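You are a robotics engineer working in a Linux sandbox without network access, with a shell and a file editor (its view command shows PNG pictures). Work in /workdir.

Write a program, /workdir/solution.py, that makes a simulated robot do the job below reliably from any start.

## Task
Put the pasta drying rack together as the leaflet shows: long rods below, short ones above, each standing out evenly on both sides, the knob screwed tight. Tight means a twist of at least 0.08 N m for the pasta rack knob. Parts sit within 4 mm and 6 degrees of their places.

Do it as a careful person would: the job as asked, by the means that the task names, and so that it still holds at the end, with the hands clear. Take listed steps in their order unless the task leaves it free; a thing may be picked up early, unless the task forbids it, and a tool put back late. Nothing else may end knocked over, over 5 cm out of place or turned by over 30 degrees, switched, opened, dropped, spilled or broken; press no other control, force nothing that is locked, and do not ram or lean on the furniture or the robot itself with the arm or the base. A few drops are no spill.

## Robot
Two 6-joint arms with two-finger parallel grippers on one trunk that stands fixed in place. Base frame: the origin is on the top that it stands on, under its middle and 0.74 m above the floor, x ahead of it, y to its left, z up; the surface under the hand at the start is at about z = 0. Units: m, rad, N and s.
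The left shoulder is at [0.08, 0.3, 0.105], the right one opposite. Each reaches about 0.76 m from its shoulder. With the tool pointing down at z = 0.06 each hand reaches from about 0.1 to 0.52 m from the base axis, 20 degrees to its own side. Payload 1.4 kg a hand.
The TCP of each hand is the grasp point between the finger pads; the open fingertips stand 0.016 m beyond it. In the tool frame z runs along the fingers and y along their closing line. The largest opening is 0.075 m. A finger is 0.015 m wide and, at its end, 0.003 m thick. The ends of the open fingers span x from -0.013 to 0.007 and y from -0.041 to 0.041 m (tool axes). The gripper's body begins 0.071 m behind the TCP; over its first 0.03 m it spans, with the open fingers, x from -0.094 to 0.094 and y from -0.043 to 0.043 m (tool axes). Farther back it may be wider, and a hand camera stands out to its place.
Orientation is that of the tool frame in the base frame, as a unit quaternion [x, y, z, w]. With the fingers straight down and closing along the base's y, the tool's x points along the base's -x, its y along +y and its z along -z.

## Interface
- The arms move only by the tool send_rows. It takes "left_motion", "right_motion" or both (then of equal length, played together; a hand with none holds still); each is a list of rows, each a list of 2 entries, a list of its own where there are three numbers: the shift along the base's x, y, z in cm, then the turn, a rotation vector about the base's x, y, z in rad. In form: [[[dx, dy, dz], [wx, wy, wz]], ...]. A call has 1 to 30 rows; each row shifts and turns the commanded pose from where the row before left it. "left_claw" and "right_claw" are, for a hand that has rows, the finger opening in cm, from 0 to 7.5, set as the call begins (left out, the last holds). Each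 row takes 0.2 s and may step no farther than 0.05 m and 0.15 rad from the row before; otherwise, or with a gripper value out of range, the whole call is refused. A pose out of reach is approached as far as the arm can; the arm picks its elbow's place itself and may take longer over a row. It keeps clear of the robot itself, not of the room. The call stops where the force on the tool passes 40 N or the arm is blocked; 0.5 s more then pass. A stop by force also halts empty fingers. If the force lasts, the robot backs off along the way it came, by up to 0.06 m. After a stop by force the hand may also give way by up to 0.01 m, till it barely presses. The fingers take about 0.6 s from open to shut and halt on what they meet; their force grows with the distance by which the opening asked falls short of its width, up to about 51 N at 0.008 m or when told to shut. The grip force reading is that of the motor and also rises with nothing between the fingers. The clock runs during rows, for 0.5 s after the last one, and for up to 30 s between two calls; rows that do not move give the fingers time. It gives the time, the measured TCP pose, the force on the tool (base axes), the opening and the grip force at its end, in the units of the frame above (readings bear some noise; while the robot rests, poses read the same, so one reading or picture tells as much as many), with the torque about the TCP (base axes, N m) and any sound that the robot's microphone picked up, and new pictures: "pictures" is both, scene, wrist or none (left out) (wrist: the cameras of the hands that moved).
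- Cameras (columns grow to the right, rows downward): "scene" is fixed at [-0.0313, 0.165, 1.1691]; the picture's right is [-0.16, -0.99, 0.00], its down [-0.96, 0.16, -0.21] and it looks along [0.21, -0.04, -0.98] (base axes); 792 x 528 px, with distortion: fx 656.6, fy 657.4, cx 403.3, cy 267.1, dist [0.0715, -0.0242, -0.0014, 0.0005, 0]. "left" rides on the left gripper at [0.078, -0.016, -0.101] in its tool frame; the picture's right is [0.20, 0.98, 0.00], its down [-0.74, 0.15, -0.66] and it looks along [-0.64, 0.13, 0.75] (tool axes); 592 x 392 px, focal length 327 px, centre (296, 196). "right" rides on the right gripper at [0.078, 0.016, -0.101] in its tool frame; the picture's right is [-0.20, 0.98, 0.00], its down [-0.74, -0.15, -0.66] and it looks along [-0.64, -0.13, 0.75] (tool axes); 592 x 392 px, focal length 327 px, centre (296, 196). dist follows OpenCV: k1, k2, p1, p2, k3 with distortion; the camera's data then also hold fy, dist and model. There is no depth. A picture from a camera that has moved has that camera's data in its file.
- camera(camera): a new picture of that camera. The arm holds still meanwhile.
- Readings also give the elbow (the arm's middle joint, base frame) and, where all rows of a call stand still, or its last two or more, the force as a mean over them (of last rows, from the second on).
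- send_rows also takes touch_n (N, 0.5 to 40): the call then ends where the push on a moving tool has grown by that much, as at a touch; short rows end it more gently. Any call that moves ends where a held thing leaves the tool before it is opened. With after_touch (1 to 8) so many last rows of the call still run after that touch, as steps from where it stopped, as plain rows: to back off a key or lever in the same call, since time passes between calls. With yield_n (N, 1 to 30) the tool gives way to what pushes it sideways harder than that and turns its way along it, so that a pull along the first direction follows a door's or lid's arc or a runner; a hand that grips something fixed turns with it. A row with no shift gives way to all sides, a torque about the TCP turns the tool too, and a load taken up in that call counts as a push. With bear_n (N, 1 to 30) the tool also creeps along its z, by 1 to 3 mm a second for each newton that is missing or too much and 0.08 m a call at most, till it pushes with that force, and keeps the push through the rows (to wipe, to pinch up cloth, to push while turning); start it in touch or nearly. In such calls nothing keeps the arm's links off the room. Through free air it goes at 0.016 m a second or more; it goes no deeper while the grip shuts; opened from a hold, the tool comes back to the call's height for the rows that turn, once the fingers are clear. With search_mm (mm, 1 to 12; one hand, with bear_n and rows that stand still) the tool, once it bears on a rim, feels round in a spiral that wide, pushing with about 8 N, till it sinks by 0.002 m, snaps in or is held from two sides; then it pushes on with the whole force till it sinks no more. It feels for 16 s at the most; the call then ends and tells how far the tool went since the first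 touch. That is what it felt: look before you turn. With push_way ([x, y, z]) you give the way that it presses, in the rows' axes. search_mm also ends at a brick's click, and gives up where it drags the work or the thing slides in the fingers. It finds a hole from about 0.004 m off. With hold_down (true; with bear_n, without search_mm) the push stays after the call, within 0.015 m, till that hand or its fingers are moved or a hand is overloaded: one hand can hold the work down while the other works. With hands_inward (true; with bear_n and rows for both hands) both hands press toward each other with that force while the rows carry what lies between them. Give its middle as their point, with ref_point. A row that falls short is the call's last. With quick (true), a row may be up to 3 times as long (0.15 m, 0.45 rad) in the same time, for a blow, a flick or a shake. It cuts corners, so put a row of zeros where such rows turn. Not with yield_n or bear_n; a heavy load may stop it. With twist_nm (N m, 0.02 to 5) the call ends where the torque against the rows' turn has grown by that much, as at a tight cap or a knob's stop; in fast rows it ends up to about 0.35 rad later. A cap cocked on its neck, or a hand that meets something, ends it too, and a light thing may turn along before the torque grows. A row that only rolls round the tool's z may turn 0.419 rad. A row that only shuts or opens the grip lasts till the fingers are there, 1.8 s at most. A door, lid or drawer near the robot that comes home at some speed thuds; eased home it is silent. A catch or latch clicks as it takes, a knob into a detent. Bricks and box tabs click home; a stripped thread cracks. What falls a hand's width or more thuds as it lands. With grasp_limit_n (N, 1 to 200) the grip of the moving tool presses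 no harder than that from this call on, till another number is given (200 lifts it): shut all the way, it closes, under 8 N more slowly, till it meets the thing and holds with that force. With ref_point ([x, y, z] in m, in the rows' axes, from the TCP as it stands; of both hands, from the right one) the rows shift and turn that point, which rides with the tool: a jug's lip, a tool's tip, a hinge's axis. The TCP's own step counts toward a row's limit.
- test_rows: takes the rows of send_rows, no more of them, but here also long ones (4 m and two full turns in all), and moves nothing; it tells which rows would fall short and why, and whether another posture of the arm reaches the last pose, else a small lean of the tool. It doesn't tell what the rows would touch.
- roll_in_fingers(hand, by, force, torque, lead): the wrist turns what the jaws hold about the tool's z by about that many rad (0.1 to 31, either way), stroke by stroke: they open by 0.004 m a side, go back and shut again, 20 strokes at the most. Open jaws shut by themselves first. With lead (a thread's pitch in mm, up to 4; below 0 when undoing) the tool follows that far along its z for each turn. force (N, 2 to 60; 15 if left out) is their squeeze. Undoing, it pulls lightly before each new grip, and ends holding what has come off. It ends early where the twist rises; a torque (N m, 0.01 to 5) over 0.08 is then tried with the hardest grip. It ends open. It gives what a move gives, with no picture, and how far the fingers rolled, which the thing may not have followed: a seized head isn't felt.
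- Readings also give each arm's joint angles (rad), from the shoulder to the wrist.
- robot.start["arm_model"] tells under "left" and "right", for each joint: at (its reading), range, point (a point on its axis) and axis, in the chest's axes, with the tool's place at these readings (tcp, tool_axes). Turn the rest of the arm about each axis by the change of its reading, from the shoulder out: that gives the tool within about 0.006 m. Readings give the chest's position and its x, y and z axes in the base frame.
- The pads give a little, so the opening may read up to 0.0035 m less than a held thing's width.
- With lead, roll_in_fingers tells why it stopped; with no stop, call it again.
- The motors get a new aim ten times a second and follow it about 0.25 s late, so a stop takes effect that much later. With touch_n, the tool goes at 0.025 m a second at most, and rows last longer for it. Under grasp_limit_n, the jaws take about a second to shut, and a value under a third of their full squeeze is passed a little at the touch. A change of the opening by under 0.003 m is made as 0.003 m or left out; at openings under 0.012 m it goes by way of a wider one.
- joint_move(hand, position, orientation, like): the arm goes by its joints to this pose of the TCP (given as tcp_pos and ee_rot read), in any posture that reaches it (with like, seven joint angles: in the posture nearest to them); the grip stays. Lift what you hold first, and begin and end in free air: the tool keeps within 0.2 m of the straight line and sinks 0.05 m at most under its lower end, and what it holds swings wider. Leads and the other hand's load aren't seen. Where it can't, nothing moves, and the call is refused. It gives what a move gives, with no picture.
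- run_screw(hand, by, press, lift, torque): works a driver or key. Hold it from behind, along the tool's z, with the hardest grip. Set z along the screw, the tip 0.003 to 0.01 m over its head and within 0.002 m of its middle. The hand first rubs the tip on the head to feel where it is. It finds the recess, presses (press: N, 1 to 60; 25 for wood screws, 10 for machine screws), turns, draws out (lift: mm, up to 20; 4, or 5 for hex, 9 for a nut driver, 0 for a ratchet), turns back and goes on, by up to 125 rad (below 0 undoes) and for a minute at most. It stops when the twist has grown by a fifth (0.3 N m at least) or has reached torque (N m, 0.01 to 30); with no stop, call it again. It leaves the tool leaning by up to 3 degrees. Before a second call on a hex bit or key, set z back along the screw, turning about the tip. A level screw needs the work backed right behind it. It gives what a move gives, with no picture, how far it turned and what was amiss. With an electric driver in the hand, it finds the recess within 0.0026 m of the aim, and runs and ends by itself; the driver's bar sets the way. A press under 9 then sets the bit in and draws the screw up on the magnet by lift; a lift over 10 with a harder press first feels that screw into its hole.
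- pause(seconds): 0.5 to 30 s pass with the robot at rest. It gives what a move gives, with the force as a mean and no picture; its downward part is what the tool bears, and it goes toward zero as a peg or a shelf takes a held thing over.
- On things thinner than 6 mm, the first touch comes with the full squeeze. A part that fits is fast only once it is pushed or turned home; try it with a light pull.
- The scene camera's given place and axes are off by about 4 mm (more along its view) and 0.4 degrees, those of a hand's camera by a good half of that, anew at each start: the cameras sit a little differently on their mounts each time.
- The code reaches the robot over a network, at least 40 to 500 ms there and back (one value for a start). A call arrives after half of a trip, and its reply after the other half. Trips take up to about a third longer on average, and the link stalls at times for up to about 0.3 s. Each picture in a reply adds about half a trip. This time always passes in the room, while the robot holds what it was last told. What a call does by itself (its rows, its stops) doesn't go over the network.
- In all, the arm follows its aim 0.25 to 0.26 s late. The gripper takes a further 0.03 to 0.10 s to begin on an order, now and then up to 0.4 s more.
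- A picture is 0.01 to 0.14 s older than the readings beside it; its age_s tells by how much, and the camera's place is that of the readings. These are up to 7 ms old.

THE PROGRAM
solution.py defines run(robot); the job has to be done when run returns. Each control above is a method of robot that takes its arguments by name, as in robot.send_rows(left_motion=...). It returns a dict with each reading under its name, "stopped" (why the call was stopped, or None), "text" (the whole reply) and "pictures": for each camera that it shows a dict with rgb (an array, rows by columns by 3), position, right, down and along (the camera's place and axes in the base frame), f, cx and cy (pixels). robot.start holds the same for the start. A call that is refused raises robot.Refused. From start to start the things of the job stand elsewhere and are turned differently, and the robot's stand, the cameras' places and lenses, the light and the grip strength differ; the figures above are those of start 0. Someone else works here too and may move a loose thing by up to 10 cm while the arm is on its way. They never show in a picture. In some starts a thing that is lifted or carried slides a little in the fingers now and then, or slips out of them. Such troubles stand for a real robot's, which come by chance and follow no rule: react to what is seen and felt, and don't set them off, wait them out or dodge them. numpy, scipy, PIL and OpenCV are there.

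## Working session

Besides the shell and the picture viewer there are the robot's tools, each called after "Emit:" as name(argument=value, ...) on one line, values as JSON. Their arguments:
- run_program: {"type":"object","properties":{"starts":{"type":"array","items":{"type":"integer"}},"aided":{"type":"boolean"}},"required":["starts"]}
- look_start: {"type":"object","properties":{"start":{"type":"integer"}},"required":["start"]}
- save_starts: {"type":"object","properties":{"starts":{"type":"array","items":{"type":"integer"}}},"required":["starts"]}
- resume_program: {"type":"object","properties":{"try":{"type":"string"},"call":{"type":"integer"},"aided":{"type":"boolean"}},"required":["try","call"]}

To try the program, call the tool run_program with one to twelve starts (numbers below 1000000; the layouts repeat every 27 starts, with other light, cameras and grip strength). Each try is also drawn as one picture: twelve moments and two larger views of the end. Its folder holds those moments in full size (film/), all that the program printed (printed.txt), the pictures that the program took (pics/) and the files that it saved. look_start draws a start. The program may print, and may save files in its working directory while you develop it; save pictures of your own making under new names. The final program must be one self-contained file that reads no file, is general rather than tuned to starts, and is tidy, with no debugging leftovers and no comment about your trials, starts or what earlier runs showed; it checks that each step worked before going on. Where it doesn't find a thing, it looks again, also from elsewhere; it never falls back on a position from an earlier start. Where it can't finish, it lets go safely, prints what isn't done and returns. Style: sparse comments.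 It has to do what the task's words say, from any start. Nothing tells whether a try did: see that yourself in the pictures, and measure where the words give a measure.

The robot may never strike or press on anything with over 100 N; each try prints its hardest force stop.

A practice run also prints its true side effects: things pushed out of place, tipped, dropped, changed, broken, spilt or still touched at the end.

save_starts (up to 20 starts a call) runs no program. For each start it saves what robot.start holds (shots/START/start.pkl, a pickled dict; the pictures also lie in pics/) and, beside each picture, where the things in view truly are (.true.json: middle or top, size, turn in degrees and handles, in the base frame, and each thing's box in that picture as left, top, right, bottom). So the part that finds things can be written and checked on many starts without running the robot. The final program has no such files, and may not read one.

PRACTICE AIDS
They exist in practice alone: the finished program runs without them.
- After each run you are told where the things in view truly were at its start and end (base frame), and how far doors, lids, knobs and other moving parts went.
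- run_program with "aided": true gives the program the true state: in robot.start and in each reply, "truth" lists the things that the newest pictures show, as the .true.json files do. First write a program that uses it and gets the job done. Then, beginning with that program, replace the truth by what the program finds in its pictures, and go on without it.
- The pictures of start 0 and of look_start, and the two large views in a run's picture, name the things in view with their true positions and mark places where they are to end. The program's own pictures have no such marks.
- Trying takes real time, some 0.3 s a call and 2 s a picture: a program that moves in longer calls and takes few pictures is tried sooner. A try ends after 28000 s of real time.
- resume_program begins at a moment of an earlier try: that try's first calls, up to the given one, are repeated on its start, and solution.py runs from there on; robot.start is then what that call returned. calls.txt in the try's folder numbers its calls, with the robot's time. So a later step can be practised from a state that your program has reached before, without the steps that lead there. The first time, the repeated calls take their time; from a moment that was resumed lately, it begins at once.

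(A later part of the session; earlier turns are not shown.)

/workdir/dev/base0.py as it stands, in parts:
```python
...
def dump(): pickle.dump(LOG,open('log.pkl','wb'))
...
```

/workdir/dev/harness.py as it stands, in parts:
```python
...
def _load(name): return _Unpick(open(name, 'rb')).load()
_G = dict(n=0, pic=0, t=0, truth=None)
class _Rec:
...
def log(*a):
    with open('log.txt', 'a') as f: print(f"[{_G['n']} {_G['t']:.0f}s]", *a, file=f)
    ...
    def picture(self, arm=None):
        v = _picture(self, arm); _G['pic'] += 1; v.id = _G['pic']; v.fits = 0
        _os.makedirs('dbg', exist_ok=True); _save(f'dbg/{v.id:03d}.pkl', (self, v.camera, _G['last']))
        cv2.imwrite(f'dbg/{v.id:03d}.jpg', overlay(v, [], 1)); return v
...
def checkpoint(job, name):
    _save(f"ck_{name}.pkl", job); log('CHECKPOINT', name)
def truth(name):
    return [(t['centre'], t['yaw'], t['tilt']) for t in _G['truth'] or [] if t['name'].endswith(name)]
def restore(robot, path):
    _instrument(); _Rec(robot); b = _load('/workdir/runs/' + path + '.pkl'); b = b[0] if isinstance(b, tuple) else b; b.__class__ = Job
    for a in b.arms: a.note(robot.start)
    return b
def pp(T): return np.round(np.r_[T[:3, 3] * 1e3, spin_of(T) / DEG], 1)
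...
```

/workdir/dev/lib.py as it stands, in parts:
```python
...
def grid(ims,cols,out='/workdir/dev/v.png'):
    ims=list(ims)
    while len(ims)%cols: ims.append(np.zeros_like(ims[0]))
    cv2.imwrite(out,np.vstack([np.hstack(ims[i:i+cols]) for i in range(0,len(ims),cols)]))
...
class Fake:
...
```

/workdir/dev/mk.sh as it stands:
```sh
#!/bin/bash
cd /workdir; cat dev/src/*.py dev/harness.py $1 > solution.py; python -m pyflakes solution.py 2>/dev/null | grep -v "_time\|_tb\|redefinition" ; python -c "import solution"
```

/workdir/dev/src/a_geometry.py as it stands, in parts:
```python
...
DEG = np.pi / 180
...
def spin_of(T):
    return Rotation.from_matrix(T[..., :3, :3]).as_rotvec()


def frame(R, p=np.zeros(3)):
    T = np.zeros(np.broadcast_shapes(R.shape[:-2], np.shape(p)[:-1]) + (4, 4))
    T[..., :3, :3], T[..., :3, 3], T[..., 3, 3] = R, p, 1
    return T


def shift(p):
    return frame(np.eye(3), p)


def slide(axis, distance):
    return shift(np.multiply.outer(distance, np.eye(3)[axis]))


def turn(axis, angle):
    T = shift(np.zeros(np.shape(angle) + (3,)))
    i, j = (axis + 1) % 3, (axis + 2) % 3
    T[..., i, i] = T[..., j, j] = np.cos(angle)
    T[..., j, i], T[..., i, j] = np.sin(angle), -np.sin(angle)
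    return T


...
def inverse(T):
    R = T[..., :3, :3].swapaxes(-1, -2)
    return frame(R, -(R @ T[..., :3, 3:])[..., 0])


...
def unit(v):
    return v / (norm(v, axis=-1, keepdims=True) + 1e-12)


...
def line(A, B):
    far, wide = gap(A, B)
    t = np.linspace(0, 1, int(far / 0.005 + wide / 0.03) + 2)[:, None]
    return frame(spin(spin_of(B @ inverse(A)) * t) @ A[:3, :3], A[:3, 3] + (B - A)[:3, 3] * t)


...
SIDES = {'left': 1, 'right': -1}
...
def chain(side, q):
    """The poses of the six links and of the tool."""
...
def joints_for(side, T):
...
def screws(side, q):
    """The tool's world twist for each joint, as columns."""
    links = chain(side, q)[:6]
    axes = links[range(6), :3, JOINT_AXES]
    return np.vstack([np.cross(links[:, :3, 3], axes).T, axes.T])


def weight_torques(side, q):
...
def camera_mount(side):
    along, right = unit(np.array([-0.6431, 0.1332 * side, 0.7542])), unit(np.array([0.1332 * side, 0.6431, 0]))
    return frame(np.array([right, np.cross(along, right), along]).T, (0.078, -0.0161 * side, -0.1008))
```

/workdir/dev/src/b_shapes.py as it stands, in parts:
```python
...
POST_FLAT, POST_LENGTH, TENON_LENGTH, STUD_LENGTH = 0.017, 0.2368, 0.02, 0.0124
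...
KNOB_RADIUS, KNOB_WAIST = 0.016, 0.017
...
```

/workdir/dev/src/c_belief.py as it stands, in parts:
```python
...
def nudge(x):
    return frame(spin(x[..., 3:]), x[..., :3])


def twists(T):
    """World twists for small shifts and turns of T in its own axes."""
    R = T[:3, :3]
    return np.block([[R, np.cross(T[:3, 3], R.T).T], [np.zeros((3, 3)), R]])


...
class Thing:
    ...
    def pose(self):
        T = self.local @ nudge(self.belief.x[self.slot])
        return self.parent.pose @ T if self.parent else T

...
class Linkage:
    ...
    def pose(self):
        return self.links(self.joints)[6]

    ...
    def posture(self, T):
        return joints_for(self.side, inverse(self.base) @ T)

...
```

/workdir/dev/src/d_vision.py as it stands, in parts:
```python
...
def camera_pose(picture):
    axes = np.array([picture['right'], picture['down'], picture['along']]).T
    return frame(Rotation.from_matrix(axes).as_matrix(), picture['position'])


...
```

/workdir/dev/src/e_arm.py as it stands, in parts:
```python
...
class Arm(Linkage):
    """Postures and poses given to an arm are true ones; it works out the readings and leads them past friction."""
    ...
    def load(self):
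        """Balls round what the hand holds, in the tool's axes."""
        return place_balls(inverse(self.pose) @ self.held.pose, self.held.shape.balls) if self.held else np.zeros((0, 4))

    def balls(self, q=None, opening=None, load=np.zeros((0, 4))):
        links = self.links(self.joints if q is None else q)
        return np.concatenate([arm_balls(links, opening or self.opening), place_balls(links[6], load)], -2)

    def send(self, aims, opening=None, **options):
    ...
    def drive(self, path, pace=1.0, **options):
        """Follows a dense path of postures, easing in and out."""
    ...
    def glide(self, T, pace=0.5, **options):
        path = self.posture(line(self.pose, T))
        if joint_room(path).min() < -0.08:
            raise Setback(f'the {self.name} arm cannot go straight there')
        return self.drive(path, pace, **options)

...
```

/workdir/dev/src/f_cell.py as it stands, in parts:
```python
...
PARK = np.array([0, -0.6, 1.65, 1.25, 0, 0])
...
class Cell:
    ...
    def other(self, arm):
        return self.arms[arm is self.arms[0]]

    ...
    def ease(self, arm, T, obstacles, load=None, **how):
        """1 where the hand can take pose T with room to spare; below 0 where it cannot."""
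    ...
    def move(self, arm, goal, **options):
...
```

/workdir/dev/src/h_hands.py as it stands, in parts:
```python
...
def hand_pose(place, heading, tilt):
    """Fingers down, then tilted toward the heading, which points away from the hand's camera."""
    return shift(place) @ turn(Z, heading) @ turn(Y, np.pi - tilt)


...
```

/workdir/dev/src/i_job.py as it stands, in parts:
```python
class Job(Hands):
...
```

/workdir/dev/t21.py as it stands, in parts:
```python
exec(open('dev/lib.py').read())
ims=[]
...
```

View /workdir/dev/v.png

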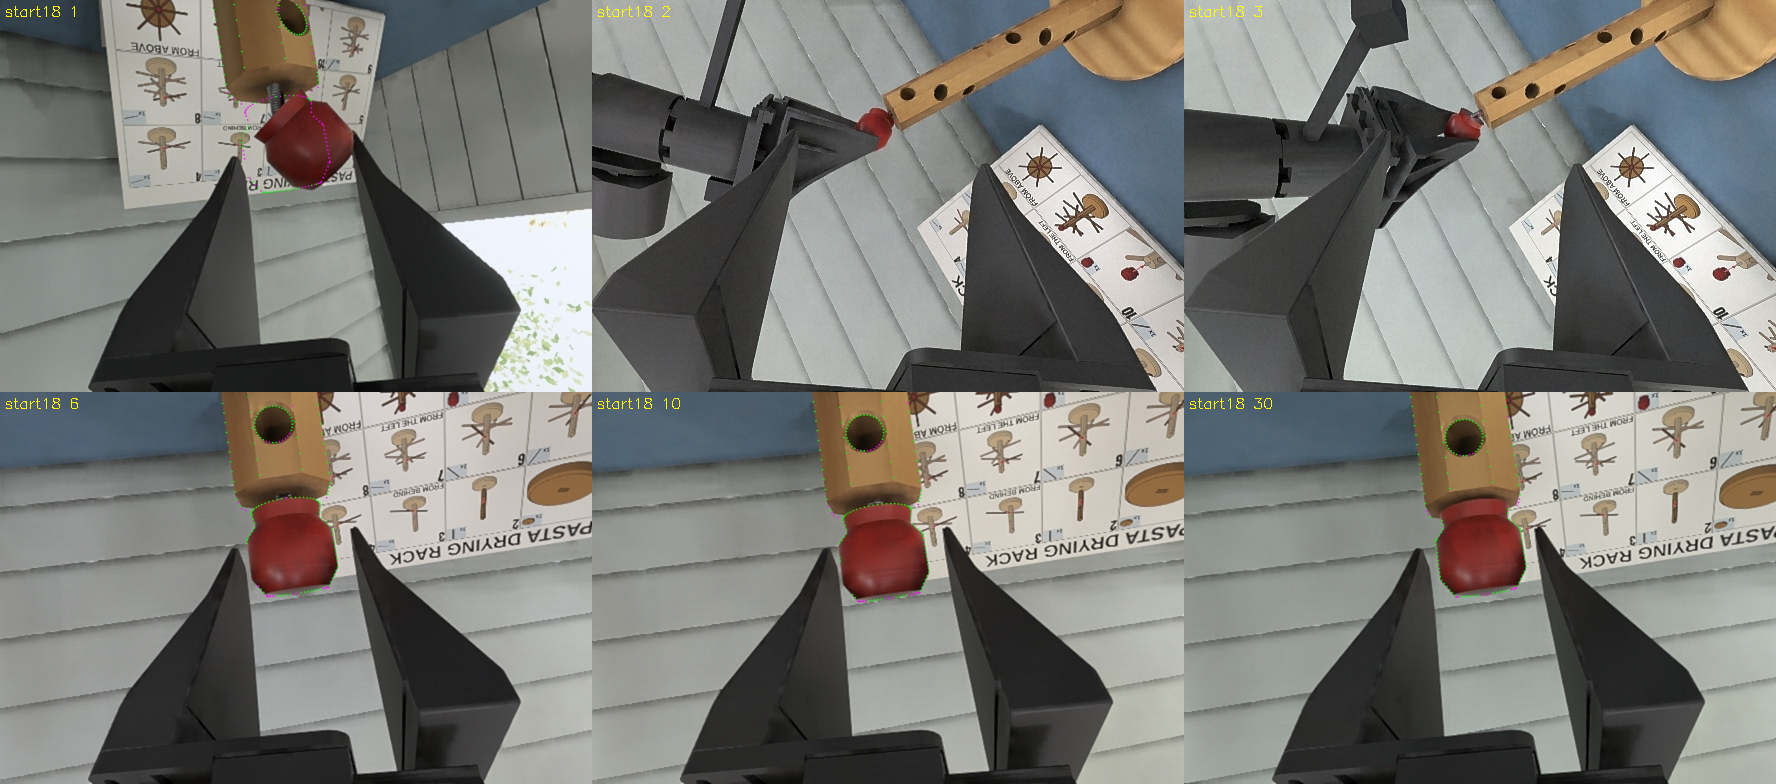

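```bash
cd /workdir; grep -v "fit .*\.2 " runs/022_start18/log.txt | cut -c1-200; tail -1 runs/022_start18/calls.txt; ls runs/022_start18/dbg
```

```text
[3 688s] [0.11, -0.03, 0.02] [-2.3, -2.3, -3.6]
[4 691s] [0.12, -0.1, 0.01] [-1.4, -2.3, -4.8]
[5 694s] [-0.05, -0.03, 0.02] [-0.2, 0.8, 1.4]
[6 697s] [-0.01, -0.06, 0.03] [-0.1, -1.4, 0.3]
[7 697s] [  0.6  -4.4   2.6  -0.3  -0.3 -37.5] [-0.1 -1.4  0.3] 0.0299 [([0.333, 0.034, 0.283], -133.0, 1)] [([0.332, 0.034, 0.144], 96.0, 0)]
[11 708s] [-0.11, 0.05, 0.02] [0.2, -0.6, 2.8]
[12 710s] [0.09, 0.0, 0.06] [-1.1, -2.5, -3.3]
[13 713s] [-0.02, -0.01, -0.03] [-0.4, 2.1, 2.7]
[14 716s] [-0.07, 0.06, -0.01] [0.1, 1.0, 3.0]
[15 716s] [  0.5  -4.6   4.1  -0.4  -0.6 -37.8] [0.1 1.  3. ] 0.0308 [([0.334, 0.034, 0.282], 151.0, 1)] [([0.332, 0.034, 0.144], 96.0, 1)]
[19 727s] [-0.12, 0.09, 0.02] [0.6, 0.0, 2.9]
[20 730s] [0.04, -0.08, 0.0] [-0.8, -0.3, -1.2]
[21 733s] [-0.07, 0.03, 0.0] [-1.4, -1.1, 1.2]
[22 736s] [-0.11, -0.02, 0.01] [1.0, 1.7, 3.0]
[23 736s] [  0.4  -7.3   5.8  -0.6  -0.8 -37.9] [1.  1.7 3. ] 0.0288 [([0.335, 0.033, 0.282], 78.0, 1)] [([0.333, 0.033, 0.144], 96.0, 1)]
[27 747s] [-0.17, 0.09, 0.09] [2.6, 0.5, 5.7]
[28 750s] [0.07, -0.08, 0.07] [0.5, 0.4, -0.1]
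[29 753s] [-0.03, 0.0, 0.0] [0.2, 0.9, 1.9]
[30 756s] [-0.05, -0.01, -0.03] [0.9, 1.1, 2.1]
[31 756s] [  0.6  -6.1   3.2  -0.3  -0.4 -37.9] [0.9 1.1 2.1] 0.0301 [([0.334, 0.034, 0.282], 2.0, 1)] [([0.333, 0.034, 0.144], 96.0, 1)]
[37 775s] [  0.7  -3.7   2.9  -0.4  -0.1 -37.6] [0.9 1.8 2.3] 0.0308 [([0.333, 0.034, 0.282], -74.0, 0)] [([0.332, 0.034, 0.144], 96.0, 0)]
330 776.6 s send_rows
001.jpg
001.pkl
002.jpg
002.pkl
003.jpg
003.pkl
004.jpg
004.pkl
005.jpg
005.pkl
```

```bash
cd /workdir; cat > dev/x8.py <<'E'
def run(robot):
    b=restore(robot,'022_start18/dbg/005'); L,R=b.arms; post=b.post; foot=b.foot; knob=b.knob
    G=hand_pose([0,0,KNOB_WAIST],-15*DEG,45*DEG)@slide(Z,-0.003); P=post.pose
    goal=lambda h,y=0: P@slide(Z,POST_LENGTH+h)@turn(Z,b.yaw+y)
    def show(): b.picture(L); log(pp(inverse(goal(0))@R.pose@inverse(G)),R.force,R.opening,truth('knob'),truth('post'))
    def orbit(a,c,h,pace=0.8,**k): return R.drive(R.posture(goal(h,np.linspace(a,c,30)*DEG)@G),pace,**k)
    a=-38; h=0.0
    for i in range(7):
        orbit(a,38,h,1.5); R.send([R.aim]*1,0)
        for a in (38,0):
            r=orbit(a,a-38,h); log(r['right_torque'],r['right_contact_force'])
        a=-38; show(); R.send([R.aim]*1,0.046); checkpoint(b,f's{i}')
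    b.picture(R); log([t for t in _G['truth'] if 'knob' in t['name']])
E
dev/mk.sh dev/x8.py
```

```text
(no output)
```

Emit:
resume_program(try="022_start18", call=330, aided=true)

```text
start 18: the program ran to its end; ended at 881 s after 43 calls; force stops 0; side effects: none; picture: runs/023_start18/film.png
truly, at the start (base frame, m): pasta rack foot middle [0.331, 0.035, 0.015], turned 97.0 degrees; pasta rack post middle [0.459, -0.254, 0.017], turned -122.0 degrees; long drying rod middle [0.224, 0.35, 0.018], turned -77.0 degrees; long drying rod middle [0.269, 0.36, 0.018], turned -77.0 degrees; long drying rod middle [0.314, 0.37, 0.018], turned -77.0 degrees; long drying rod middle [0.359, 0.38, 0.018], turned -77.0 degrees; short drying rod middle [0.17, -0.214, 0.018], turned -82.0 degrees; short drying rod middle [0.216, -0.208, 0.018], turned -82.0 degrees; short drying rod middle [0.261, -0.201, 0.018], turned -82.0 degrees; pasta rack knob middle [0.367, -0.374, 0.016], turned 88.0 degrees; long rod rest middle [0.291, 0.365, 0.009], turned -77.0 degrees; pasta rack leaflet middle [0.626, 0.293, 0.133], turned -74.0 degrees; short rod rest middle [0.216, -0.208, 0.009], turned -82.0 degrees
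truly, at the end (base frame, m): pasta rack foot middle [0.336, 0.04, 0.015], turned -78.0 degrees; pasta rack post middle [0.336, 0.04, 0.144], turned -79.0 degrees; long drying rod middle [0.224, 0.35, 0.018], turned -77.0 degrees; long drying rod middle [0.269, 0.36, 0.018], turned -77.0 degrees; long drying rod middle [0.314, 0.37, 0.018], turned -77.0 degrees; long drying rod middle [0.359, 0.38, 0.018], turned -77.0 degrees; short drying rod middle [0.17, -0.214, 0.018], turned -82.0 degrees; short drying rod middle [0.216, -0.208, 0.018], turned -82.0 degrees; short drying rod middle [0.261, -0.201, 0.018], turned -82.0 degrees; pasta rack knob middle [0.336, 0.04, 0.281], turned 126.0 degrees; short rod rest middle [0.216, -0.208, 0.009], turned -82.0 degrees; long rod rest middle [0.291, 0.365, 0.009], turned -77.0 degrees; pasta rack leaflet middle [0.626, 0.293, 0.133], turned -74.0 degrees
```

```bash
cd /workdir; grep -v "fit .*\.2 " runs/023_start18/log.txt | cut -c1-300; tail -1 runs/023_start18/calls.txt
```

```text
[3 786s] [-0.08, 0.05, 0.05] [1.2, 0.5, 1.7]
[4 790s] [0.0, -0.09, 0.09] [-0.9, -3.4, 0.1]
[5 790s] [  0.7  -4.7   3.1  -0.2  -0.2 -37.5] [-0.9 -3.4  0.1] 0.029 [([0.333, 0.034, 0.282], -147.0, 0)] [([0.332, 0.034, 0.144], 96.0, 0)]
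[6 792s] CHECKPOINT s0
[9 801s] [-0.01, 0.01, 0.0] [-1.3, -0.8, 0.1]
[10 805s] [-0.1, 0.07, 0.07] [1.2, 1.3, 3.7]
[11 805s] [ -0.2  -6.    6.4  -0.5  -0.8 -37.9] [1.2 1.3 3.7] 0.0301 [([0.334, 0.032, 0.281], 137.0, 1)] [([0.333, 0.033, 0.144], 96.0, 1)]
[12 806s] CHECKPOINT s1
[15 816s] [0.01, -0.03, 0.04] [0.2, -0.6, 0.1]
[16 820s] [0.02, -0.01, 0.02] [-0.5, -2.7, 0.5]
[17 820s] [ -0.5  -5.5   6.1  -0.4  -0.6 -37.7] [-0.5 -2.7  0.5] 0.0304 [([0.334, 0.033, 0.281], 62.0, 1)] [([0.333, 0.033, 0.144], 96.0, 1)]
[18 822s] CHECKPOINT s2
[21 831s] [-0.06, 0.01, -0.01] [0.5, -0.4, 1.5]
[22 834s] [-0.1, -0.06, 0.06] [0.3, 0.9, 1.5]
[23 834s] [ -0.5  -6.2   6.5  -0.7  -0.6 -37.6] [0.3 0.9 1.5] 0.0288 [([0.335, 0.032, 0.281], -11.0, 1)] [([0.333, 0.033, 0.144], 96.0, 1)]
[24 836s] CHECKPOINT s3
[27 845s] [-0.03, -0.02, 0.1] [0.1, -0.1, 1.7]
[28 849s] [0.03, -0.08, 0.2] [0.5, -0.9, -0.8]
[29 849s] [  3.   -6.2   6.6  -0.6  -1.1 -37.4] [ 0.5 -0.9 -0.8] 0.0299 [([0.335, 0.036, 0.281], -86.0, 0)] [([0.336, 0.036, 0.144], 69.0, 0)]
[30 851s] CHECKPOINT s4
[33 861s] [-0.03, -0.03, 0.27] [0.6, 0.0, 1.2]
[34 864s] [0.04, -0.11, 0.15] [-0.2, -1.5, -0.6]
[35 864s] [  3.1  -5.5   7.5  -0.4  -1.3 -37.3] [-0.2 -1.5 -0.6] 0.0306 [([0.339, 0.036, 0.281], -161.0, 0)] [([0.338, 0.037, 0.144], -5.0, 0)]
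[36 866s] CHECKPOINT s5
[39 876s] [0.05, 0.0, 0.22] [-0.3, 0.3, -0.1]
[40 879s] [-0.01, 0.01, 0.19] [0.4, 2.9, 4.1]
[41 879s] [  4.7  -3.4   4.2   0.5  -1.  -37.4] [0.4 2.9 4.1] 0.0288 [([0.337, 0.04, 0.281], 125.0, 0)] [([0.336, 0.04, 0.144], -79.0, 0)]
[42 881s] CHECKPOINT s6
[43 881s] [{'name': 'pasta rack knob', 'centre': [0.336, 0.04, 0.281], 'size': [0.032, 0.032, 0.031], 'yaw': 126.0, 'tilt': 0, 'foot_top_z': [0.265, 0.296]}]
373 881.2 s camera
```

```bash
cd /workdir; cat > dev/x9.py <<'E'
def run(robot):
    b=Job(_Rec(robot)); D=[]
    for arm in b.arms:
        back = arm.posture(line(arm.pose, shift([-0.08, 0, 0.03]) @ arm.pose))
        arm.drive(np.vstack([back, np.linspace(back[-1], PARK, 20)]))
    _send=Arm.send
    def send(s,aims,*a,**k):
        before=s.read.copy(); r=_send(s,aims,*a,**k); D.append((s.side,before,joints_for(s.side,np.array(aims)),s.read.copy(),r[s.name+'_contact_force'],r[s.name+'_torque'])); return r
    Arm.send=send
    for arm in b.arms:
        for i in range(9):
            n=3000; T=hand_pose(b.dice.uniform([0.15,-0.25+0.15*arm.side,0.12],[0.42,0.25+0.15*arm.side,0.32],(n,3)),b.dice.uniform(-1.5,1.5,n),b.dice.uniform(0,1.5,n))@turn(Z,b.dice.uniform(-1,1,n))
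            e=b.ease(arm,T,{},strangers=b.other(arm).balls()); T=T[e>0.9][0]
            try:
                b.move(arm,arm.posture(T))
                for pace,d in ((0.5,0.03),(0.2,0.02),(0.1,0.01),(0.04,0.01)):
                    arm.glide(T@nudge(np.r_[unit(b.dice.normal(size=3))*d,b.dice.normal(size=3)*d]),pace)
            except Setback as e: log(e)
        b.move(arm,PARK)
    _pk.dump(D,open('fr.pkl','wb'))
E
dev/mk.sh dev/x9.py
```

```text
(no output)
```

Emit:
run_program(starts=[18,2,6,14], aided=true)

```text
start 18: the program ran to its end; ended at 328 s after 94 calls; force stops 0; side effects: none; picture: runs/024_start18/film.png
truly, at the start (base frame, m): pasta rack foot middle [0.331, 0.035, 0.015], turned 97.0 degrees; pasta rack post middle [0.459, -0.254, 0.017], turned -122.0 degrees; long drying rod middle [0.224, 0.35, 0.018], turned -77.0 degrees; long drying rod middle [0.269, 0.36, 0.018], turned -77.0 degrees; long drying rod middle [0.314, 0.37, 0.018], turned -77.0 degrees; long drying rod middle [0.359, 0.38, 0.018], turned -77.0 degrees; short drying rod middle [0.17, -0.214, 0.018], turned -82.0 degrees; short drying rod middle [0.216, -0.208, 0.018], turned -82.0 degrees; short drying rod middle [0.261, -0.201, 0.018], turned -82.0 degrees; pasta rack knob middle [0.367, -0.374, 0.016], turned 88.0 degrees; long rod rest middle [0.291, 0.365, 0.009], turned -77.0 degrees; pasta rack leaflet middle [0.626, 0.293, 0.133], turned -74.0 degrees; short rod rest middle [0.216, -0.208, 0.009], turned -82.0 degrees
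truly, at the end (base frame, m): pasta rack foot middle [0.331, 0.035, 0.015], turned 97.0 degrees; long drying rod middle [0.224, 0.35, 0.018], turned -77.0 degrees; long drying rod middle [0.269, 0.36, 0.018], turned -77.0 degrees; long drying rod middle [0.314, 0.37, 0.018], turned -77.0 degrees; long drying rod middle [0.359, 0.38, 0.018], turned -77.0 degrees; short drying rod middle [0.17, -0.214, 0.018], turned -82.0 degrees; short drying rod middle [0.216, -0.208, 0.018], turned -82.0 degrees; short drying rod middle [0.261, -0.201, 0.018], turned -82.0 degrees; pasta rack knob middle [0.367, -0.374, 0.016], turned 88.0 degrees; long rod rest middle [0.291, 0.365, 0.009], turned -77.0 degrees; short rod rest middle [0.216, -0.208, 0.009], turned -82.0 degrees; pasta rack leaflet middle [0.626, 0.293, 0.133], turned -74.0 degrees

start 2: the program ran to its end; ended at 340 s after 94 calls; force stops 0; side effects: none; picture: runs/024_start2/film.png
truly, at the start (base frame, m): pasta rack foot middle [0.256, 0.055, 0.015], turned -67.0 degrees; pasta rack post middle [0.479, -0.242, 0.017], turned -105.0 degrees; long drying rod middle [0.251, 0.33, 0.018], turned -74.0 degrees; long drying rod middle [0.295, 0.343, 0.018], turned -74.0 degrees; long drying rod middle [0.339, 0.356, 0.018], turned -74.0 degrees; long drying rod middle [0.383, 0.369, 0.018], turned -74.0 degrees; short drying rod middle [0.173, -0.24, 0.018], turned -73.0 degrees; short drying rod middle [0.217, -0.226, 0.018], turned -73.0 degrees; short drying rod middle [0.261, -0.212, 0.018], turned -73.0 degrees; pasta rack knob middle [0.196, -0.45, 0.016], turned -162.0 degrees; long rod rest middle [0.317, 0.349, 0.009], turned -74.0 degrees; short rod rest middle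 [0.217, -0.226, 0.009], turned -73.0 degrees; pasta rack leaflet middle [0.664, 0.257, 0.133], turned -96.0 degrees
truly, at the end (base frame, m): pasta rack foot middle [0.256, 0.055, 0.015], turned -67.0 degrees; pasta rack post middle [0.479, -0.242, 0.017], turned -105.0 degrees; long drying rod middle [0.251, 0.33, 0.018], turned -74.0 degrees; long drying rod middle [0.295, 0.343, 0.018], turned -74.0 degrees; long drying rod middle [0.339, 0.356, 0.018], turned -74.0 degrees; long drying rod middle [0.383, 0.369, 0.018], turned -74.0 degrees; short drying rod middle [0.173, -0.24, 0.018], turned -73.0 degrees; short drying rod middle [0.217, -0.226, 0.018], turned -73.0 degrees; short drying rod middle [0.261, -0.212, 0.018], turned -73.0 degrees; pasta rack knob middle [0.196, -0.45, 0.016], turned -162.0 degrees; long rod rest middle [0.317, 0.349, 0.009], turned -74.0 degrees; short rod rest middle [0.217, -0.226, 0.009], turned -73.0 degrees; pasta rack leaflet middle [0.664, 0.257, 0.133], turned -96.0 degrees

start 6: the program ran to its end; ended at 309 s after 94 calls; force stops 0; side effects: none; picture: runs/024_start6/film.png
truly, at the start (base frame, m): pasta rack foot middle [0.191, 0.043, 0.015], turned -59.0 degrees; pasta rack post middle [0.458, -0.225, 0.017], turned -139.0 degrees; long drying rod middle [0.213, 0.342, 0.018], turned -76.0 degrees; long drying rod middle [0.258, 0.353, 0.018], turned -76.0 degrees; long drying rod middle [0.302, 0.364, 0.018], turned -76.0 degrees; long drying rod middle [0.347, 0.375, 0.018], turned -76.0 degrees; short drying rod middle [0.253, -0.223, 0.018], turned -124.0 degrees; short drying rod middle [0.291, -0.249, 0.018], turned -124.0 degrees; short drying rod middle [0.329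, -0.275, 0.018], turned -124.0 degrees; pasta rack knob middle [0.356, -0.495, 0.016], turned 121.0 degrees; short rod rest middle [0.291, -0.249, 0.009], turned -124.0 degrees; long rod rest middle [0.28, 0.359, 0.009], turned -76.0 degrees; pasta rack leaflet middle [0.598, 0.163, 0.133], turned -77.0 degrees
truly, at the end (base frame, m): pasta rack foot middle [0.191, 0.043, 0.015], turned -59.0 degrees; pasta rack post middle [0.458, -0.225, 0.017], turned -139.0 degrees; long drying rod middle [0.213, 0.342, 0.018], turned -76.0 degrees; long drying rod middle [0.258, 0.353, 0.018], turned -76.0 degrees; long drying rod middle [0.302, 0.364, 0.018], turned -76.0 degrees; long drying rod middle [0.347, 0.375, 0.018], turned -76.0 degrees; short drying rod middle [0.253, -0.223, 0.018], turned -124.0 degrees; short drying rod middle [0.291, -0.249, 0.018], turned -124.0 degrees; short drying rod middle [0.329, -0.275, 0.018], turned -124.0 degrees; pasta rack knob middle [0.356, -0.495, 0.016], turned 121.0 degrees; long rod rest middle [0.28, 0.359, 0.009], turned -76.0 degrees; short rod rest middle [0.291, -0.249, 0.009], turned -124.0 degrees; pasta rack leaflet middle [0.598, 0.163, 0.133], turned -77.0 degrees

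start 14: the program ran to its end; ended at 310 s after 94 calls; force stops 0; side effects: none; picture: runs/024_start14/film.png
truly, at the start (base frame, m): pasta rack foot middle [0.21, 0.175, 0.015], turned -180.0 degrees; pasta rack post middle [0.427, -0.178, 0.017], turned -151.0 degrees; long drying rod middle [0.227, 0.468, 0.018], turned -81.0 degrees; long drying rod middle [0.272, 0.476, 0.018], turned -81.0 degrees; long drying rod middle [0.318, 0.483, 0.018], turned -81.0 degrees; long drying rod middle [0.363, 0.491, 0.018], turned -81.0 degrees; short drying rod middle [0.192, -0.099, 0.018], turned -76.0 degrees; short drying rod middle [0.237, -0.088, 0.018], turned -76.0 degrees; short drying rod middle [0.282, -0.077, 0.018], turned -76.0 degrees; pasta rack knob middle [0.238, -0.277, 0.016], turned -113.0 degrees; long rod rest middle [0.295, 0.479, 0.009], turned -81.0 degrees; short rod rest middle [0.237, -0.088, 0.009], turned -76.0 degrees; pasta rack leaflet middle [0.529, 0.393, 0.133], turned -94.0 degrees
truly, at the end (base frame, m): pasta rack foot middle [0.21, 0.175, 0.015], turned -180.0 degrees; pasta rack post middle [0.427, -0.178, 0.017], turned -151.0 degrees; long drying rod middle [0.227, 0.468, 0.018], turned -81.0 degrees; long drying rod middle [0.272, 0.476, 0.018], turned -81.0 degrees; long drying rod middle [0.318, 0.483, 0.018], turned -81.0 degrees; long drying rod middle [0.363, 0.491, 0.018], turned -81.0 degrees; short drying rod middle [0.192, -0.099, 0.018], turned -76.0 degrees; short drying rod middle [0.237, -0.088, 0.018], turned -76.0 degrees; short drying rod middle [0.282, -0.077, 0.018], turned -76.0 degrees; pasta rack knob middle [0.238, -0.277, 0.016], turned -113.0 degrees; long rod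 rest middle [0.295, 0.479, 0.009], turned -81.0 degrees; pasta rack leaflet middle [0.529, 0.393, 0.133], turned -94.0 degrees; short rod rest middle [0.237, -0.088, 0.009], turned -76.0 degrees
```

```bash
cd /workdir; cat > dev/t22.py <<'E'
exec(open('dev/lib.py').read())
import matplotlib; matplotlib.use('Agg'); import matplotlib.pyplot as plt
fig,ax=plt.subplots(4,6,figsize=(19,11))
for r,s in enumerate((18,2,6,14)):
    D=pickle.load(open(f'runs/024_start{s}/fr.pkl','rb'))
    for side,mk in ((1,'o'),(-1,'x')):
        for d in D:
            if d[0]!=side: continue
            _,q0,aims,q1,F,Tq=d; tau=weight_torques(side,q1); lead=aims[-2]-q1; way=(aims[-2]-aims[-1])/Arm.FRICTION
            for j in range(6):
                if abs(way[j])>0.9 and abs(q1-q0)[j]>0.004: ax[r,j].plot(tau[j] if j else q1[j],lead[j]*1e3,mk,color=('r' if abs(q1-q0)[j]>0.05 else 'orange') if way[j]>0 else ('b' if abs(q1-q0)[j]>0.05 else 'c'),ms=4)
for a in ax.ravel(): a.grid()
plt.tight_layout(); plt.savefig('dev/v.png',dpi=90)
E
python dev/t22.py
```

```text
Traceback (most recent call last):
  File "/workdir/dev/t22.py", line 2, in <module>
    import matplotlib; matplotlib.use('Agg'); import matplotlib.pyplot as plt
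    ^^^^^^^^^^^^^^^^^
ModuleNotFoundError: No module named 'matplotlib'
```

View /workdir/dev/v.png

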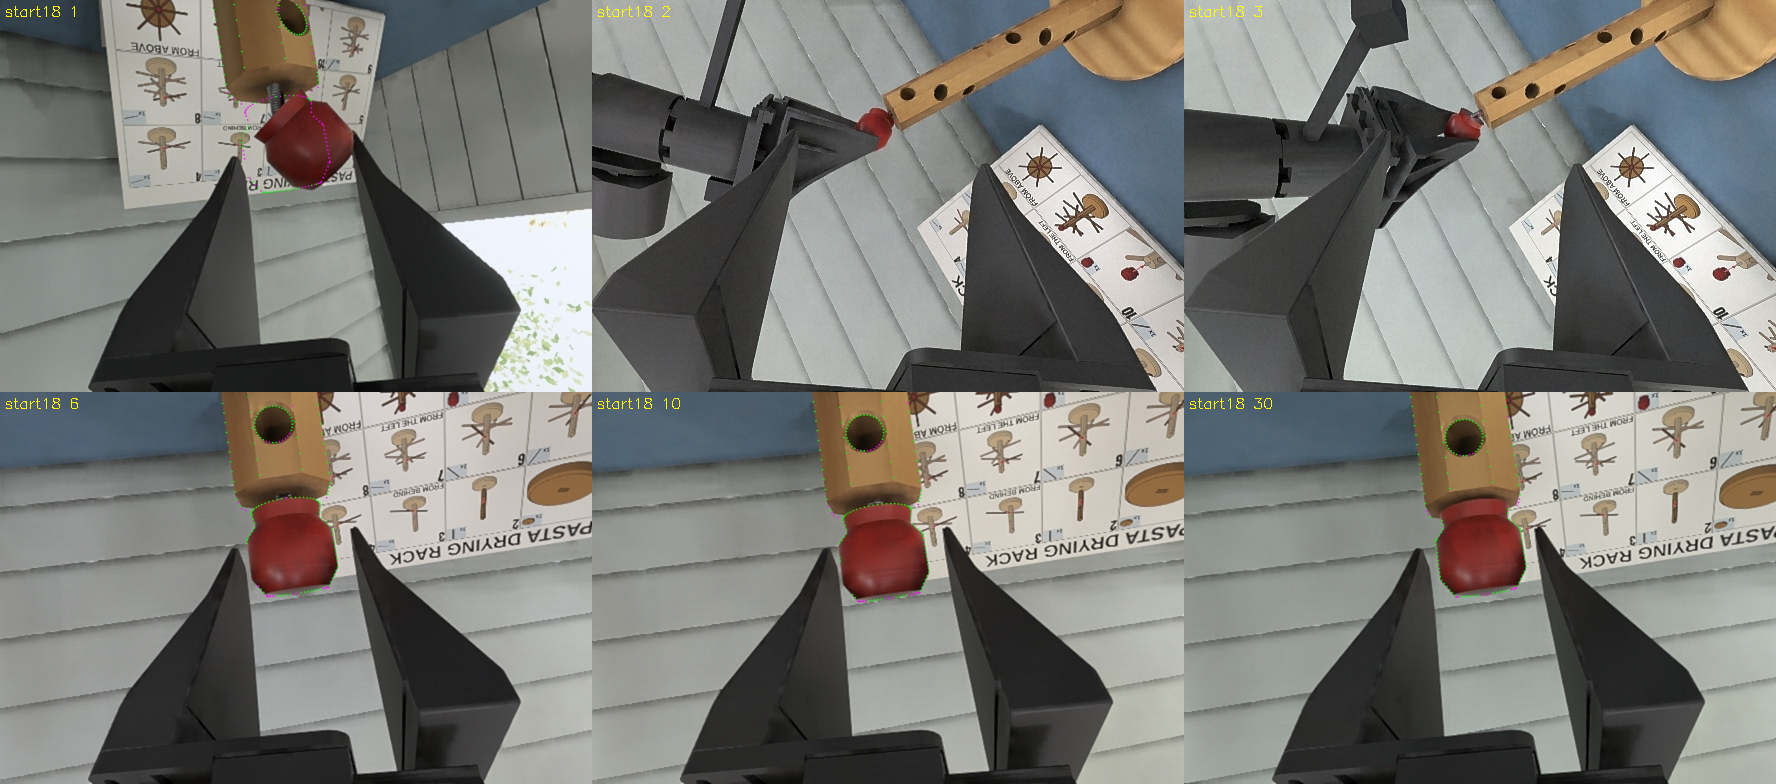

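```bash
cd /workdir; cat > dev/t22.py <<'E'
exec(open('dev/lib.py').read())
ims=[]
for r,s in enumerate((18,2,6,14)):
    D=pickle.load(open(f'runs/024_start{s}/fr.pkl','rb'))
    for j in range(6):
        im=np.full((200,260,3),255,np.uint8); R=[1.5,11,6,1.6,1,0.3][j]
        for y in range(-20,21,10): cv2.line(im,(0,100-4*y),(255,100-4*y),(200,200,200) if y else (0,0,0))
        cv2.line(im,(130,0),(130,200),(200,200,200))
        for side,q0,aims,q1,F,Tq in D:
            tau=weight_torques(side,q1); lead=aims[-2]-q1; way=(aims[-2]-aims[-1])/Arm.FRICTION
            if abs(way[j])>0.9 and abs(q1-q0)[j]>0.004:
                big=abs(q1-q0)[j]>0.05
                cv2.drawMarker(im,(int(130+125*(tau[j] if j else q1[j])/R),int(100-4000*lead[j])),((0,0,255) if big else (0,150,255)) if way[j]>0 else ((255,0,0) if big else (200,200,0)),cv2.MARKER_SQUARE if side>0 else cv2.MARKER_TILTED_CROSS,4)
        ims.append(im)
grid(ims,6)
E
python dev/t22.py
```

```text
(no output)
```

View /workdir/dev/v.png

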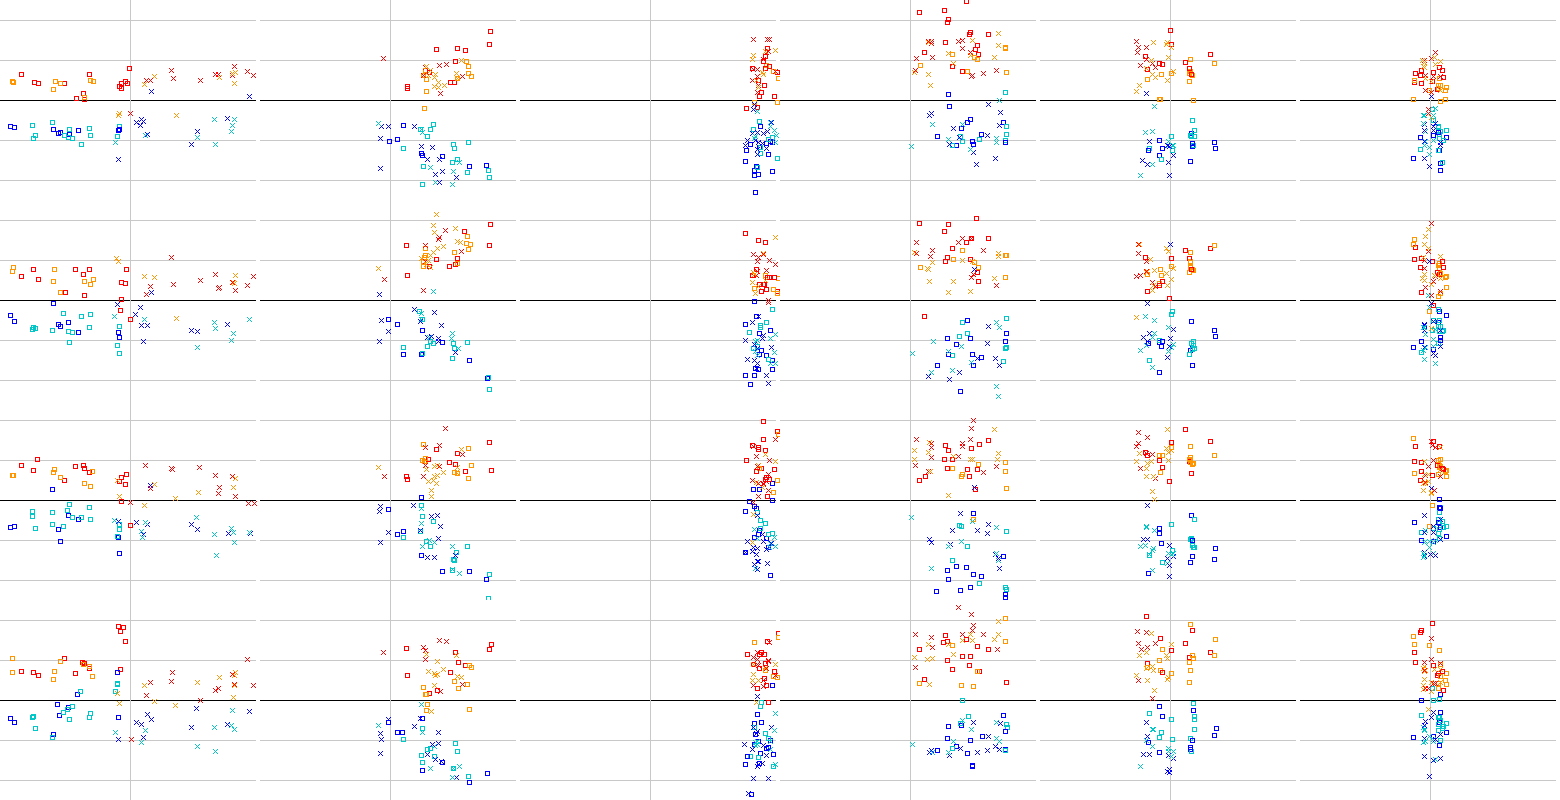

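```bash
cd /workdir; cat > dev/t22.py <<'E'
exec(open('dev/lib.py').read())
np.set_printoptions(precision=0,formatter={'float':lambda x:f'{x:4.0f}'})
D=pickle.load(open(f'runs/024_start14/fr.pkl','rb'))
for side,q0,aims,q1,F,Tq in D[:30]:
    tau=weight_torques(side,q1); lead=aims[-2]-q1; way=(aims[-2]-aims[-1])/Arm.FRICTION; T=chain(side,q1)[6]; p=T[:3,3]
    t=np.r_[F,np.array(Tq)+np.cross(p,F)]@screws(side,q1)/Arm.STIFFNESS
    res=lead-way*(np.array([6,5,8,11,10,7])+[0,1.3*abs(tau[1]),0,0,0,0])*1e-3
    print(len(aims),way,res*1e3,(-t-(aims[-1]-q1))*1e3,twists(shift(-p))@screws(side,q1)@res*1e3)
E
python dev/t22.py
```

```text
16 [  -1    1    1   -1   -1   -1] [  -3   -5    1    5   -2   -4] [   2    6    0   -2   10    3] [  -1    1    1   -1   -1    2]
8 [   1    1   -1    1    1   -1] [   1   -3   -4   -0    1   -3] [  -0    1    5   -2   -7    4] [   1   -0    3   -8   -4    3]
9 [  -1   -1    1   -1    1    1] [  -3    2   -4   11   -6   -7] [   6    3    6   -3    5    9] [  -1    0    0    5    1    5]
10 [  -1   -1    1   -1   -1   -1] [  -1    1   -1    5   -3    1] [   3   -1   -2   -4    3   -2] [  -1    1   -0    7    1   -1]
14 [   1   -1   -1    1    1    1] [  -1   -5   -0   -7   -3    5] [   3    5    1   10   -6   -6] [   1   -1    3   -5  -10   -4]
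10 [   1    1   -1    1    1    1] [   2   -8    2   -3    2   -4] [  -4    7   -1   -2   -3    3] [  -0    0    2   -8   -6    5]
10 [   1   -1    1   -1   -1   -1] [   2   -4    3   -1    0    2] [  -5    6   -5   -0    1   -1] [  -0    1    0   -0   -2    1]
14 [   1    1   -1    1    1    1] [  -0   -1   -8    5   -3   -1] [  -1  -10   -3  -30    3   -3] [   0    0    2    1   -4    2]
13 [  -1    1   -1   -1   -1   -1] [   3  -10    7   -1    5   -1] [  -3   11    1   21   -0    4] [  -2    1    1   -6   -1    1]
12 [  -1   -1   -1    1    0   -1] [   2   -0   -5    3   -1    3] [  -4   -2    1  -13    9   -5] [   1    1    2    0   -3   -0]
21 [  -1    1   -1    1   -1    1] [   0   -4    2   -6    1    5] [  -2   -3   -7  -16   -1   -5] [   0   -0    1   -4   -0   -3]
9 [   1   -1    1   -1    1    1] [   1   -2    3   -2    2    2] [   3    8    1   24   -7    1] [   0    1   -0    1    2   -1]
14 [  -1    1   -1    1   -1   -1] [   1   -3   -3    2    3   -2] [   3   -3    8    8   -0    4] [   0    0    1   -7    2    2]
9 [   1   -1   -1    1    1    1] [   1  -10    1   -7    5    7] [  -4   14   -0    8   -5   -8] [  -0   -0    3  -11    3   -4]
14 [   1   -1    1   -1    1    1] [   4  -12    6   -2    1    9] [  -0   19   -1   23   -6   -8] [   1    3    3   -1    0   -1]
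16 [   1   -1    1   -1    1   -1] [   1   -6    4   -2    1    1] [  -5   10   -1   20    3    1] [  -0    1    1   -4   -2   -0]
8 [   1   -1   -1    1    1    1] [   0   -4    4   -2    4   -0] [   1   10    2   17   -8    5] [  -1    0    0   -3    2   -2]
13 [  -1    1    1   -1   -1   -1] [  -1   -6   -3    1   -2    1] [   6    5    7   17    0    4] [  -0    1    4   -6   -5   -1]
16 [  -1   -1   -1    1    1   -1] [   2    1   -5    4   -1    3] [   1    9   11   -1    1   -2] [   1    1    1    2   -1    0]
11 [  -1   -1   -1   -1   -1    1] [   2    1    6    7    0   -3] [  -3    7   -2   -2    6    1] [  -0    2   -4   11    7    4]
17 [   1   -1    1    1    1    1] [   2   -2    3   -4   -1    2] [  -4   -3    1   23   -3   -1] [   1    1   -0    1   -3    1]
9 [  -1   -1    1   -1   -1   -1] [  10   -2    1    2    7   10] [  -9   -1   -2   -5   -4   -7] [   0    2    0    1   -5   -1]
11 [   1    1   -1    1    1    1] [   9    6  -16   15   11   12] [  -9   -7   11  -26  -11  -12] [  -0    1    3   -1   -1   -6]
12 [  -1   -1   -1    1   -1   -1] [   2   -3   -6    1   -1   -2] [   2   -5   -3  -23    5    3] [  -0    0    3   -2   -7    3]
26 [  -1    1   -1    1    1   -1] [  10   -1   -6    2   -2    7] [  -5    4    3  -20   -3   -5] [   1    3    2    4   -9    7]
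14 [  -1    1    1   -1   -1   -1] [   4  -10    9   -1    8   -1] [  -1   11   -9    7  -10    1] [  -2    2    0   -5    1   -3]
8 [   1   -1    1   -1    1   -1] [   1   -9    8    4   -3    1] [  -2   13    0   12   -1    2] [  -1    2   -1    3    1    3]
9 [  -1   -1   -1    1    1    1] [   4   -5    0    4   -0   -3] [  -0    6   -0  -10   -6    3] [   0    2    1   -2    2    5]
11 [  -1    1    1   -1   -1    1] [   1   -6   -2   10   -3   -0] [   1   10    3   -8    0    2] [  -0    1    1    2    1    4]
11 [  -1    1    1   -1   -1    1] [   4  -12    2   -2    1   -2] [  -6   11    0   13   12    1] [  -0    2    3   -8   -6    4]
```

```bash
cd /workdir; cat > dev/t23.py <<'E'
exec(open('dev/lib.py').read())
np.set_printoptions(precision=0,formatter={'float':lambda x:f'{x:5.1f}'})
for f in sorted(glob.glob('runs/020_start18/dbg/*.pkl')):
    job,cam,o=_load(f); n=cam.name; side=SIDES[n]
    Tc=camera_pose(o['pictures'][n])@inverse(camera_mount(side)); 
    if n+'_tcp_pos' not in o: print(o.keys()); break
    Tr=frame(Rotation.from_quat(o[n+'_ee_rot']).as_matrix(),o[n+'_tcp_pos'])
    q=(o[n+'_joint angles']-np.pi/2*np.eye(7)[5])[[0,1,3,4,5,6]]*[-side,1,1,1,-side,-side]; Tq=chain(side,q)[6]
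    d=lambda A,B:np.r_[(A-B)[:3,3],spin_of(A@inverse(B))]*1e3
    print(n,d(Tc,Tr),d(Tq,Tr),(q-joints_for(side,Tc))*1e3)
for s in range(6):
  o=Fake(s).start
  for n,side in SIDES.items():
    Tc=camera_pose(o['pictures'][n])@inverse(camera_mount(side)); Tr=frame(Rotation.from_quat(o[n+'_ee_rot']).as_matrix(),o[n+'_tcp_pos'])
    q=(o[n+'_joint angles']-np.pi/2*np.eye(7)[5])[[0,1,3,4,5,6]]*[-side,1,1,1,-side,-side]; Tq=chain(side,q)[6]
    d=lambda A,B:np.r_[(A-B)[:3,3],spin_of(A@inverse(B))]*1e3
    print(n[0],d(Tc,Tr),d(Tq,Tr),(q-joints_for(side,Tc))*1e3)
E
python dev/t23.py
```

```text
dict_keys(['stopped', 'text', 'taken', 'truth', 'pictures'])
l [ -0.1  -0.0   0.2   0.2   0.4   0.1] [  0.2   0.0   0.1  -0.8  -0.5   0.0] [  0.5   0.1   0.4  -1.4   1.0   0.6]
r [ -0.2  -1.2  -0.5   0.7   0.5   0.7] [ -0.1   0.2  -0.1   0.6  -0.5   2.8] [  4.0  -0.6  -0.9   0.5   0.1   1.9]
l [  0.2   0.2   0.6   0.3   0.4   0.0] [  0.2  -0.3   0.5  -1.6  -1.5  -0.8] [ -0.7  -2.2   3.0  -2.7   1.8   0.2]
r [  0.6  -0.5  -0.3   2.2   0.8  -0.6] [ -0.1   0.0  -0.3  -0.4   1.5  -0.1] [  2.5  -2.3   3.8  -0.7   2.5   2.1]
l [  0.2   0.2   0.3   1.7   0.0   0.0] [  0.3  -0.1  -0.3   1.2  -0.5  -1.0] [ -0.6  -0.1   2.5  -3.0   0.5   0.4]
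r [  0.4  -0.8  -0.1   0.5   0.2  -1.2] [  0.0   0.2  -0.1   1.5  -0.4  -0.3] [  2.4  -2.3   3.2  -1.5  -1.0   1.4]
l [ -0.5  -0.0   0.2  -0.5  -0.8  -0.0] [ -0.1   0.0  -0.3  -0.1  -0.6   1.0] [ -1.3   0.9   1.1  -2.2  -0.4  -2.3]
r [ -0.4   1.5  -0.5  -1.3   1.4   0.2] [  0.2   0.1   0.1  -0.5   0.5   0.8] [ -3.8   2.0  -5.3   2.5  -0.7  -4.4]
l [ -0.4  -0.2   0.3  -1.1   0.5   1.5] [  0.1   0.1   0.1  -0.6   0.5  -0.9] [  0.2   2.2  -2.4   0.4  -0.6   2.6]
r [ -1.3  -0.0   0.0   0.7   0.3   1.2] [ -0.2  -0.1  -0.5  -0.2   3.4  -0.1] [  0.0   7.9  -8.6   3.8   0.9   1.4]
l [ -0.3  -0.2   0.1  -2.5  -0.4  -2.2] [  0.0   0.3  -0.2  -0.7  -0.5  -1.0] [  0.7   1.0  -0.6  -0.5  -1.8  -0.6]
r [  0.4   0.6  -0.3  -0.6  -1.2  -1.5] [ -0.3   0.4   0.1   0.4  -0.5   0.8] [ -0.6  -2.3   1.9   1.1  -1.0  -2.9]
```

```bash
cd /workdir; cat > dev/x9.py <<'E'
def run(robot):
    b=Job(_Rec(robot)); a=b.arms[0]; D=[]
    a.drive(np.linspace(a.joints,PARK+[0,0.5,0,-0.5,0,0],20))
    q=joints_for(1,a.aim)
    def rec(tag,o):
        side=1;n='left'
        Tc=camera_pose(o['pictures'][n])@inverse(camera_mount(side)); Tr=frame(Rotation.from_quat(o[n+'_ee_rot']).as_matrix(),o[n+'_tcp_pos'])
        qq=(o[n+'_joint angles']-np.pi/2*np.eye(7)[5])[[0,1,3,4,5,6]]*[-side,1,1,1,-side,-side]
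        f=lambda x:' '.join(f'{v:5.1f}' for v in x*1e3)
        log(tag,f(qq-q),'|',f(joints_for(1,Tr)-q),'|',f(joints_for(1,Tc)-q))
    for i in range(8): rec('roll',a.send([chain(1,q+np.eye(6)[5]*0.04*(i%2))[6]]*3,pictures='wrist'))
    for i in range(14): rec(f'j1 {i*2+8}',a.send([chain(1,q+np.eye(6)[1]*(0.008+0.002*i))[6]]*3,pictures='wrist'))
    for i in range(10): rec(f'j0 {i*4+6}',a.send([chain(1,q+np.eye(6)[1]*0.024+np.eye(6)[0]*(0.006+0.004*i))[6]]*3,pictures='wrist'))
E
dev/mk.sh dev/x9.py
```

```text
(no output)
```

Emit:
run_program(starts=[18], aided=true)

```text
start 18: the program ran to its end; ended at 55 s after 33 calls; force stops 0; side effects: none; picture: runs/025_start18/film.png
truly, at the start (base frame, m): pasta rack foot middle [0.331, 0.035, 0.015], turned 97.0 degrees; pasta rack post middle [0.459, -0.254, 0.017], turned -122.0 degrees; long drying rod middle [0.224, 0.35, 0.018], turned -77.0 degrees; long drying rod middle [0.269, 0.36, 0.018], turned -77.0 degrees; long drying rod middle [0.314, 0.37, 0.018], turned -77.0 degrees; long drying rod middle [0.359, 0.38, 0.018], turned -77.0 degrees; short drying rod middle [0.17, -0.214, 0.018], turned -82.0 degrees; short drying rod middle [0.216, -0.208, 0.018], turned -82.0 degrees; short drying rod middle [0.261, -0.201, 0.018], turned -82.0 degrees; pasta rack knob middle [0.367, -0.374, 0.016], turned 88.0 degrees; long rod rest middle [0.291, 0.365, 0.009], turned -77.0 degrees; pasta rack leaflet middle [0.626, 0.293, 0.133], turned -74.0 degrees; short rod rest middle [0.216, -0.208, 0.009], turned -82.0 degrees
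truly, at the end (base frame, m): pasta rack foot middle [0.331, 0.035, 0.015], turned 97.0 degrees; pasta rack post middle [0.459, -0.254, 0.017], turned -122.0 degrees; long drying rod middle [0.224, 0.35, 0.018], turned -77.0 degrees; long drying rod middle [0.269, 0.36, 0.018], turned -77.0 degrees; long drying rod middle [0.314, 0.37, 0.018], turned -77.0 degrees; long drying rod middle [0.359, 0.38, 0.018], turned -77.0 degrees; short drying rod middle [0.17, -0.214, 0.018], turned -82.0 degrees; short drying rod middle [0.216, -0.208, 0.018], turned -82.0 degrees; short drying rod middle [0.261, -0.201, 0.018], turned -82.0 degrees; pasta rack knob middle [0.367, -0.374, 0.016], turned 88.0 degrees; pasta rack leaflet middle [0.626, 0.293, 0.133], turned -74.0 degrees; short rod rest middle [0.216, -0.208, 0.009], turned -82.0 degrees; long rod rest middle [0.291, 0.365, 0.009], turned -77.0 degrees
```

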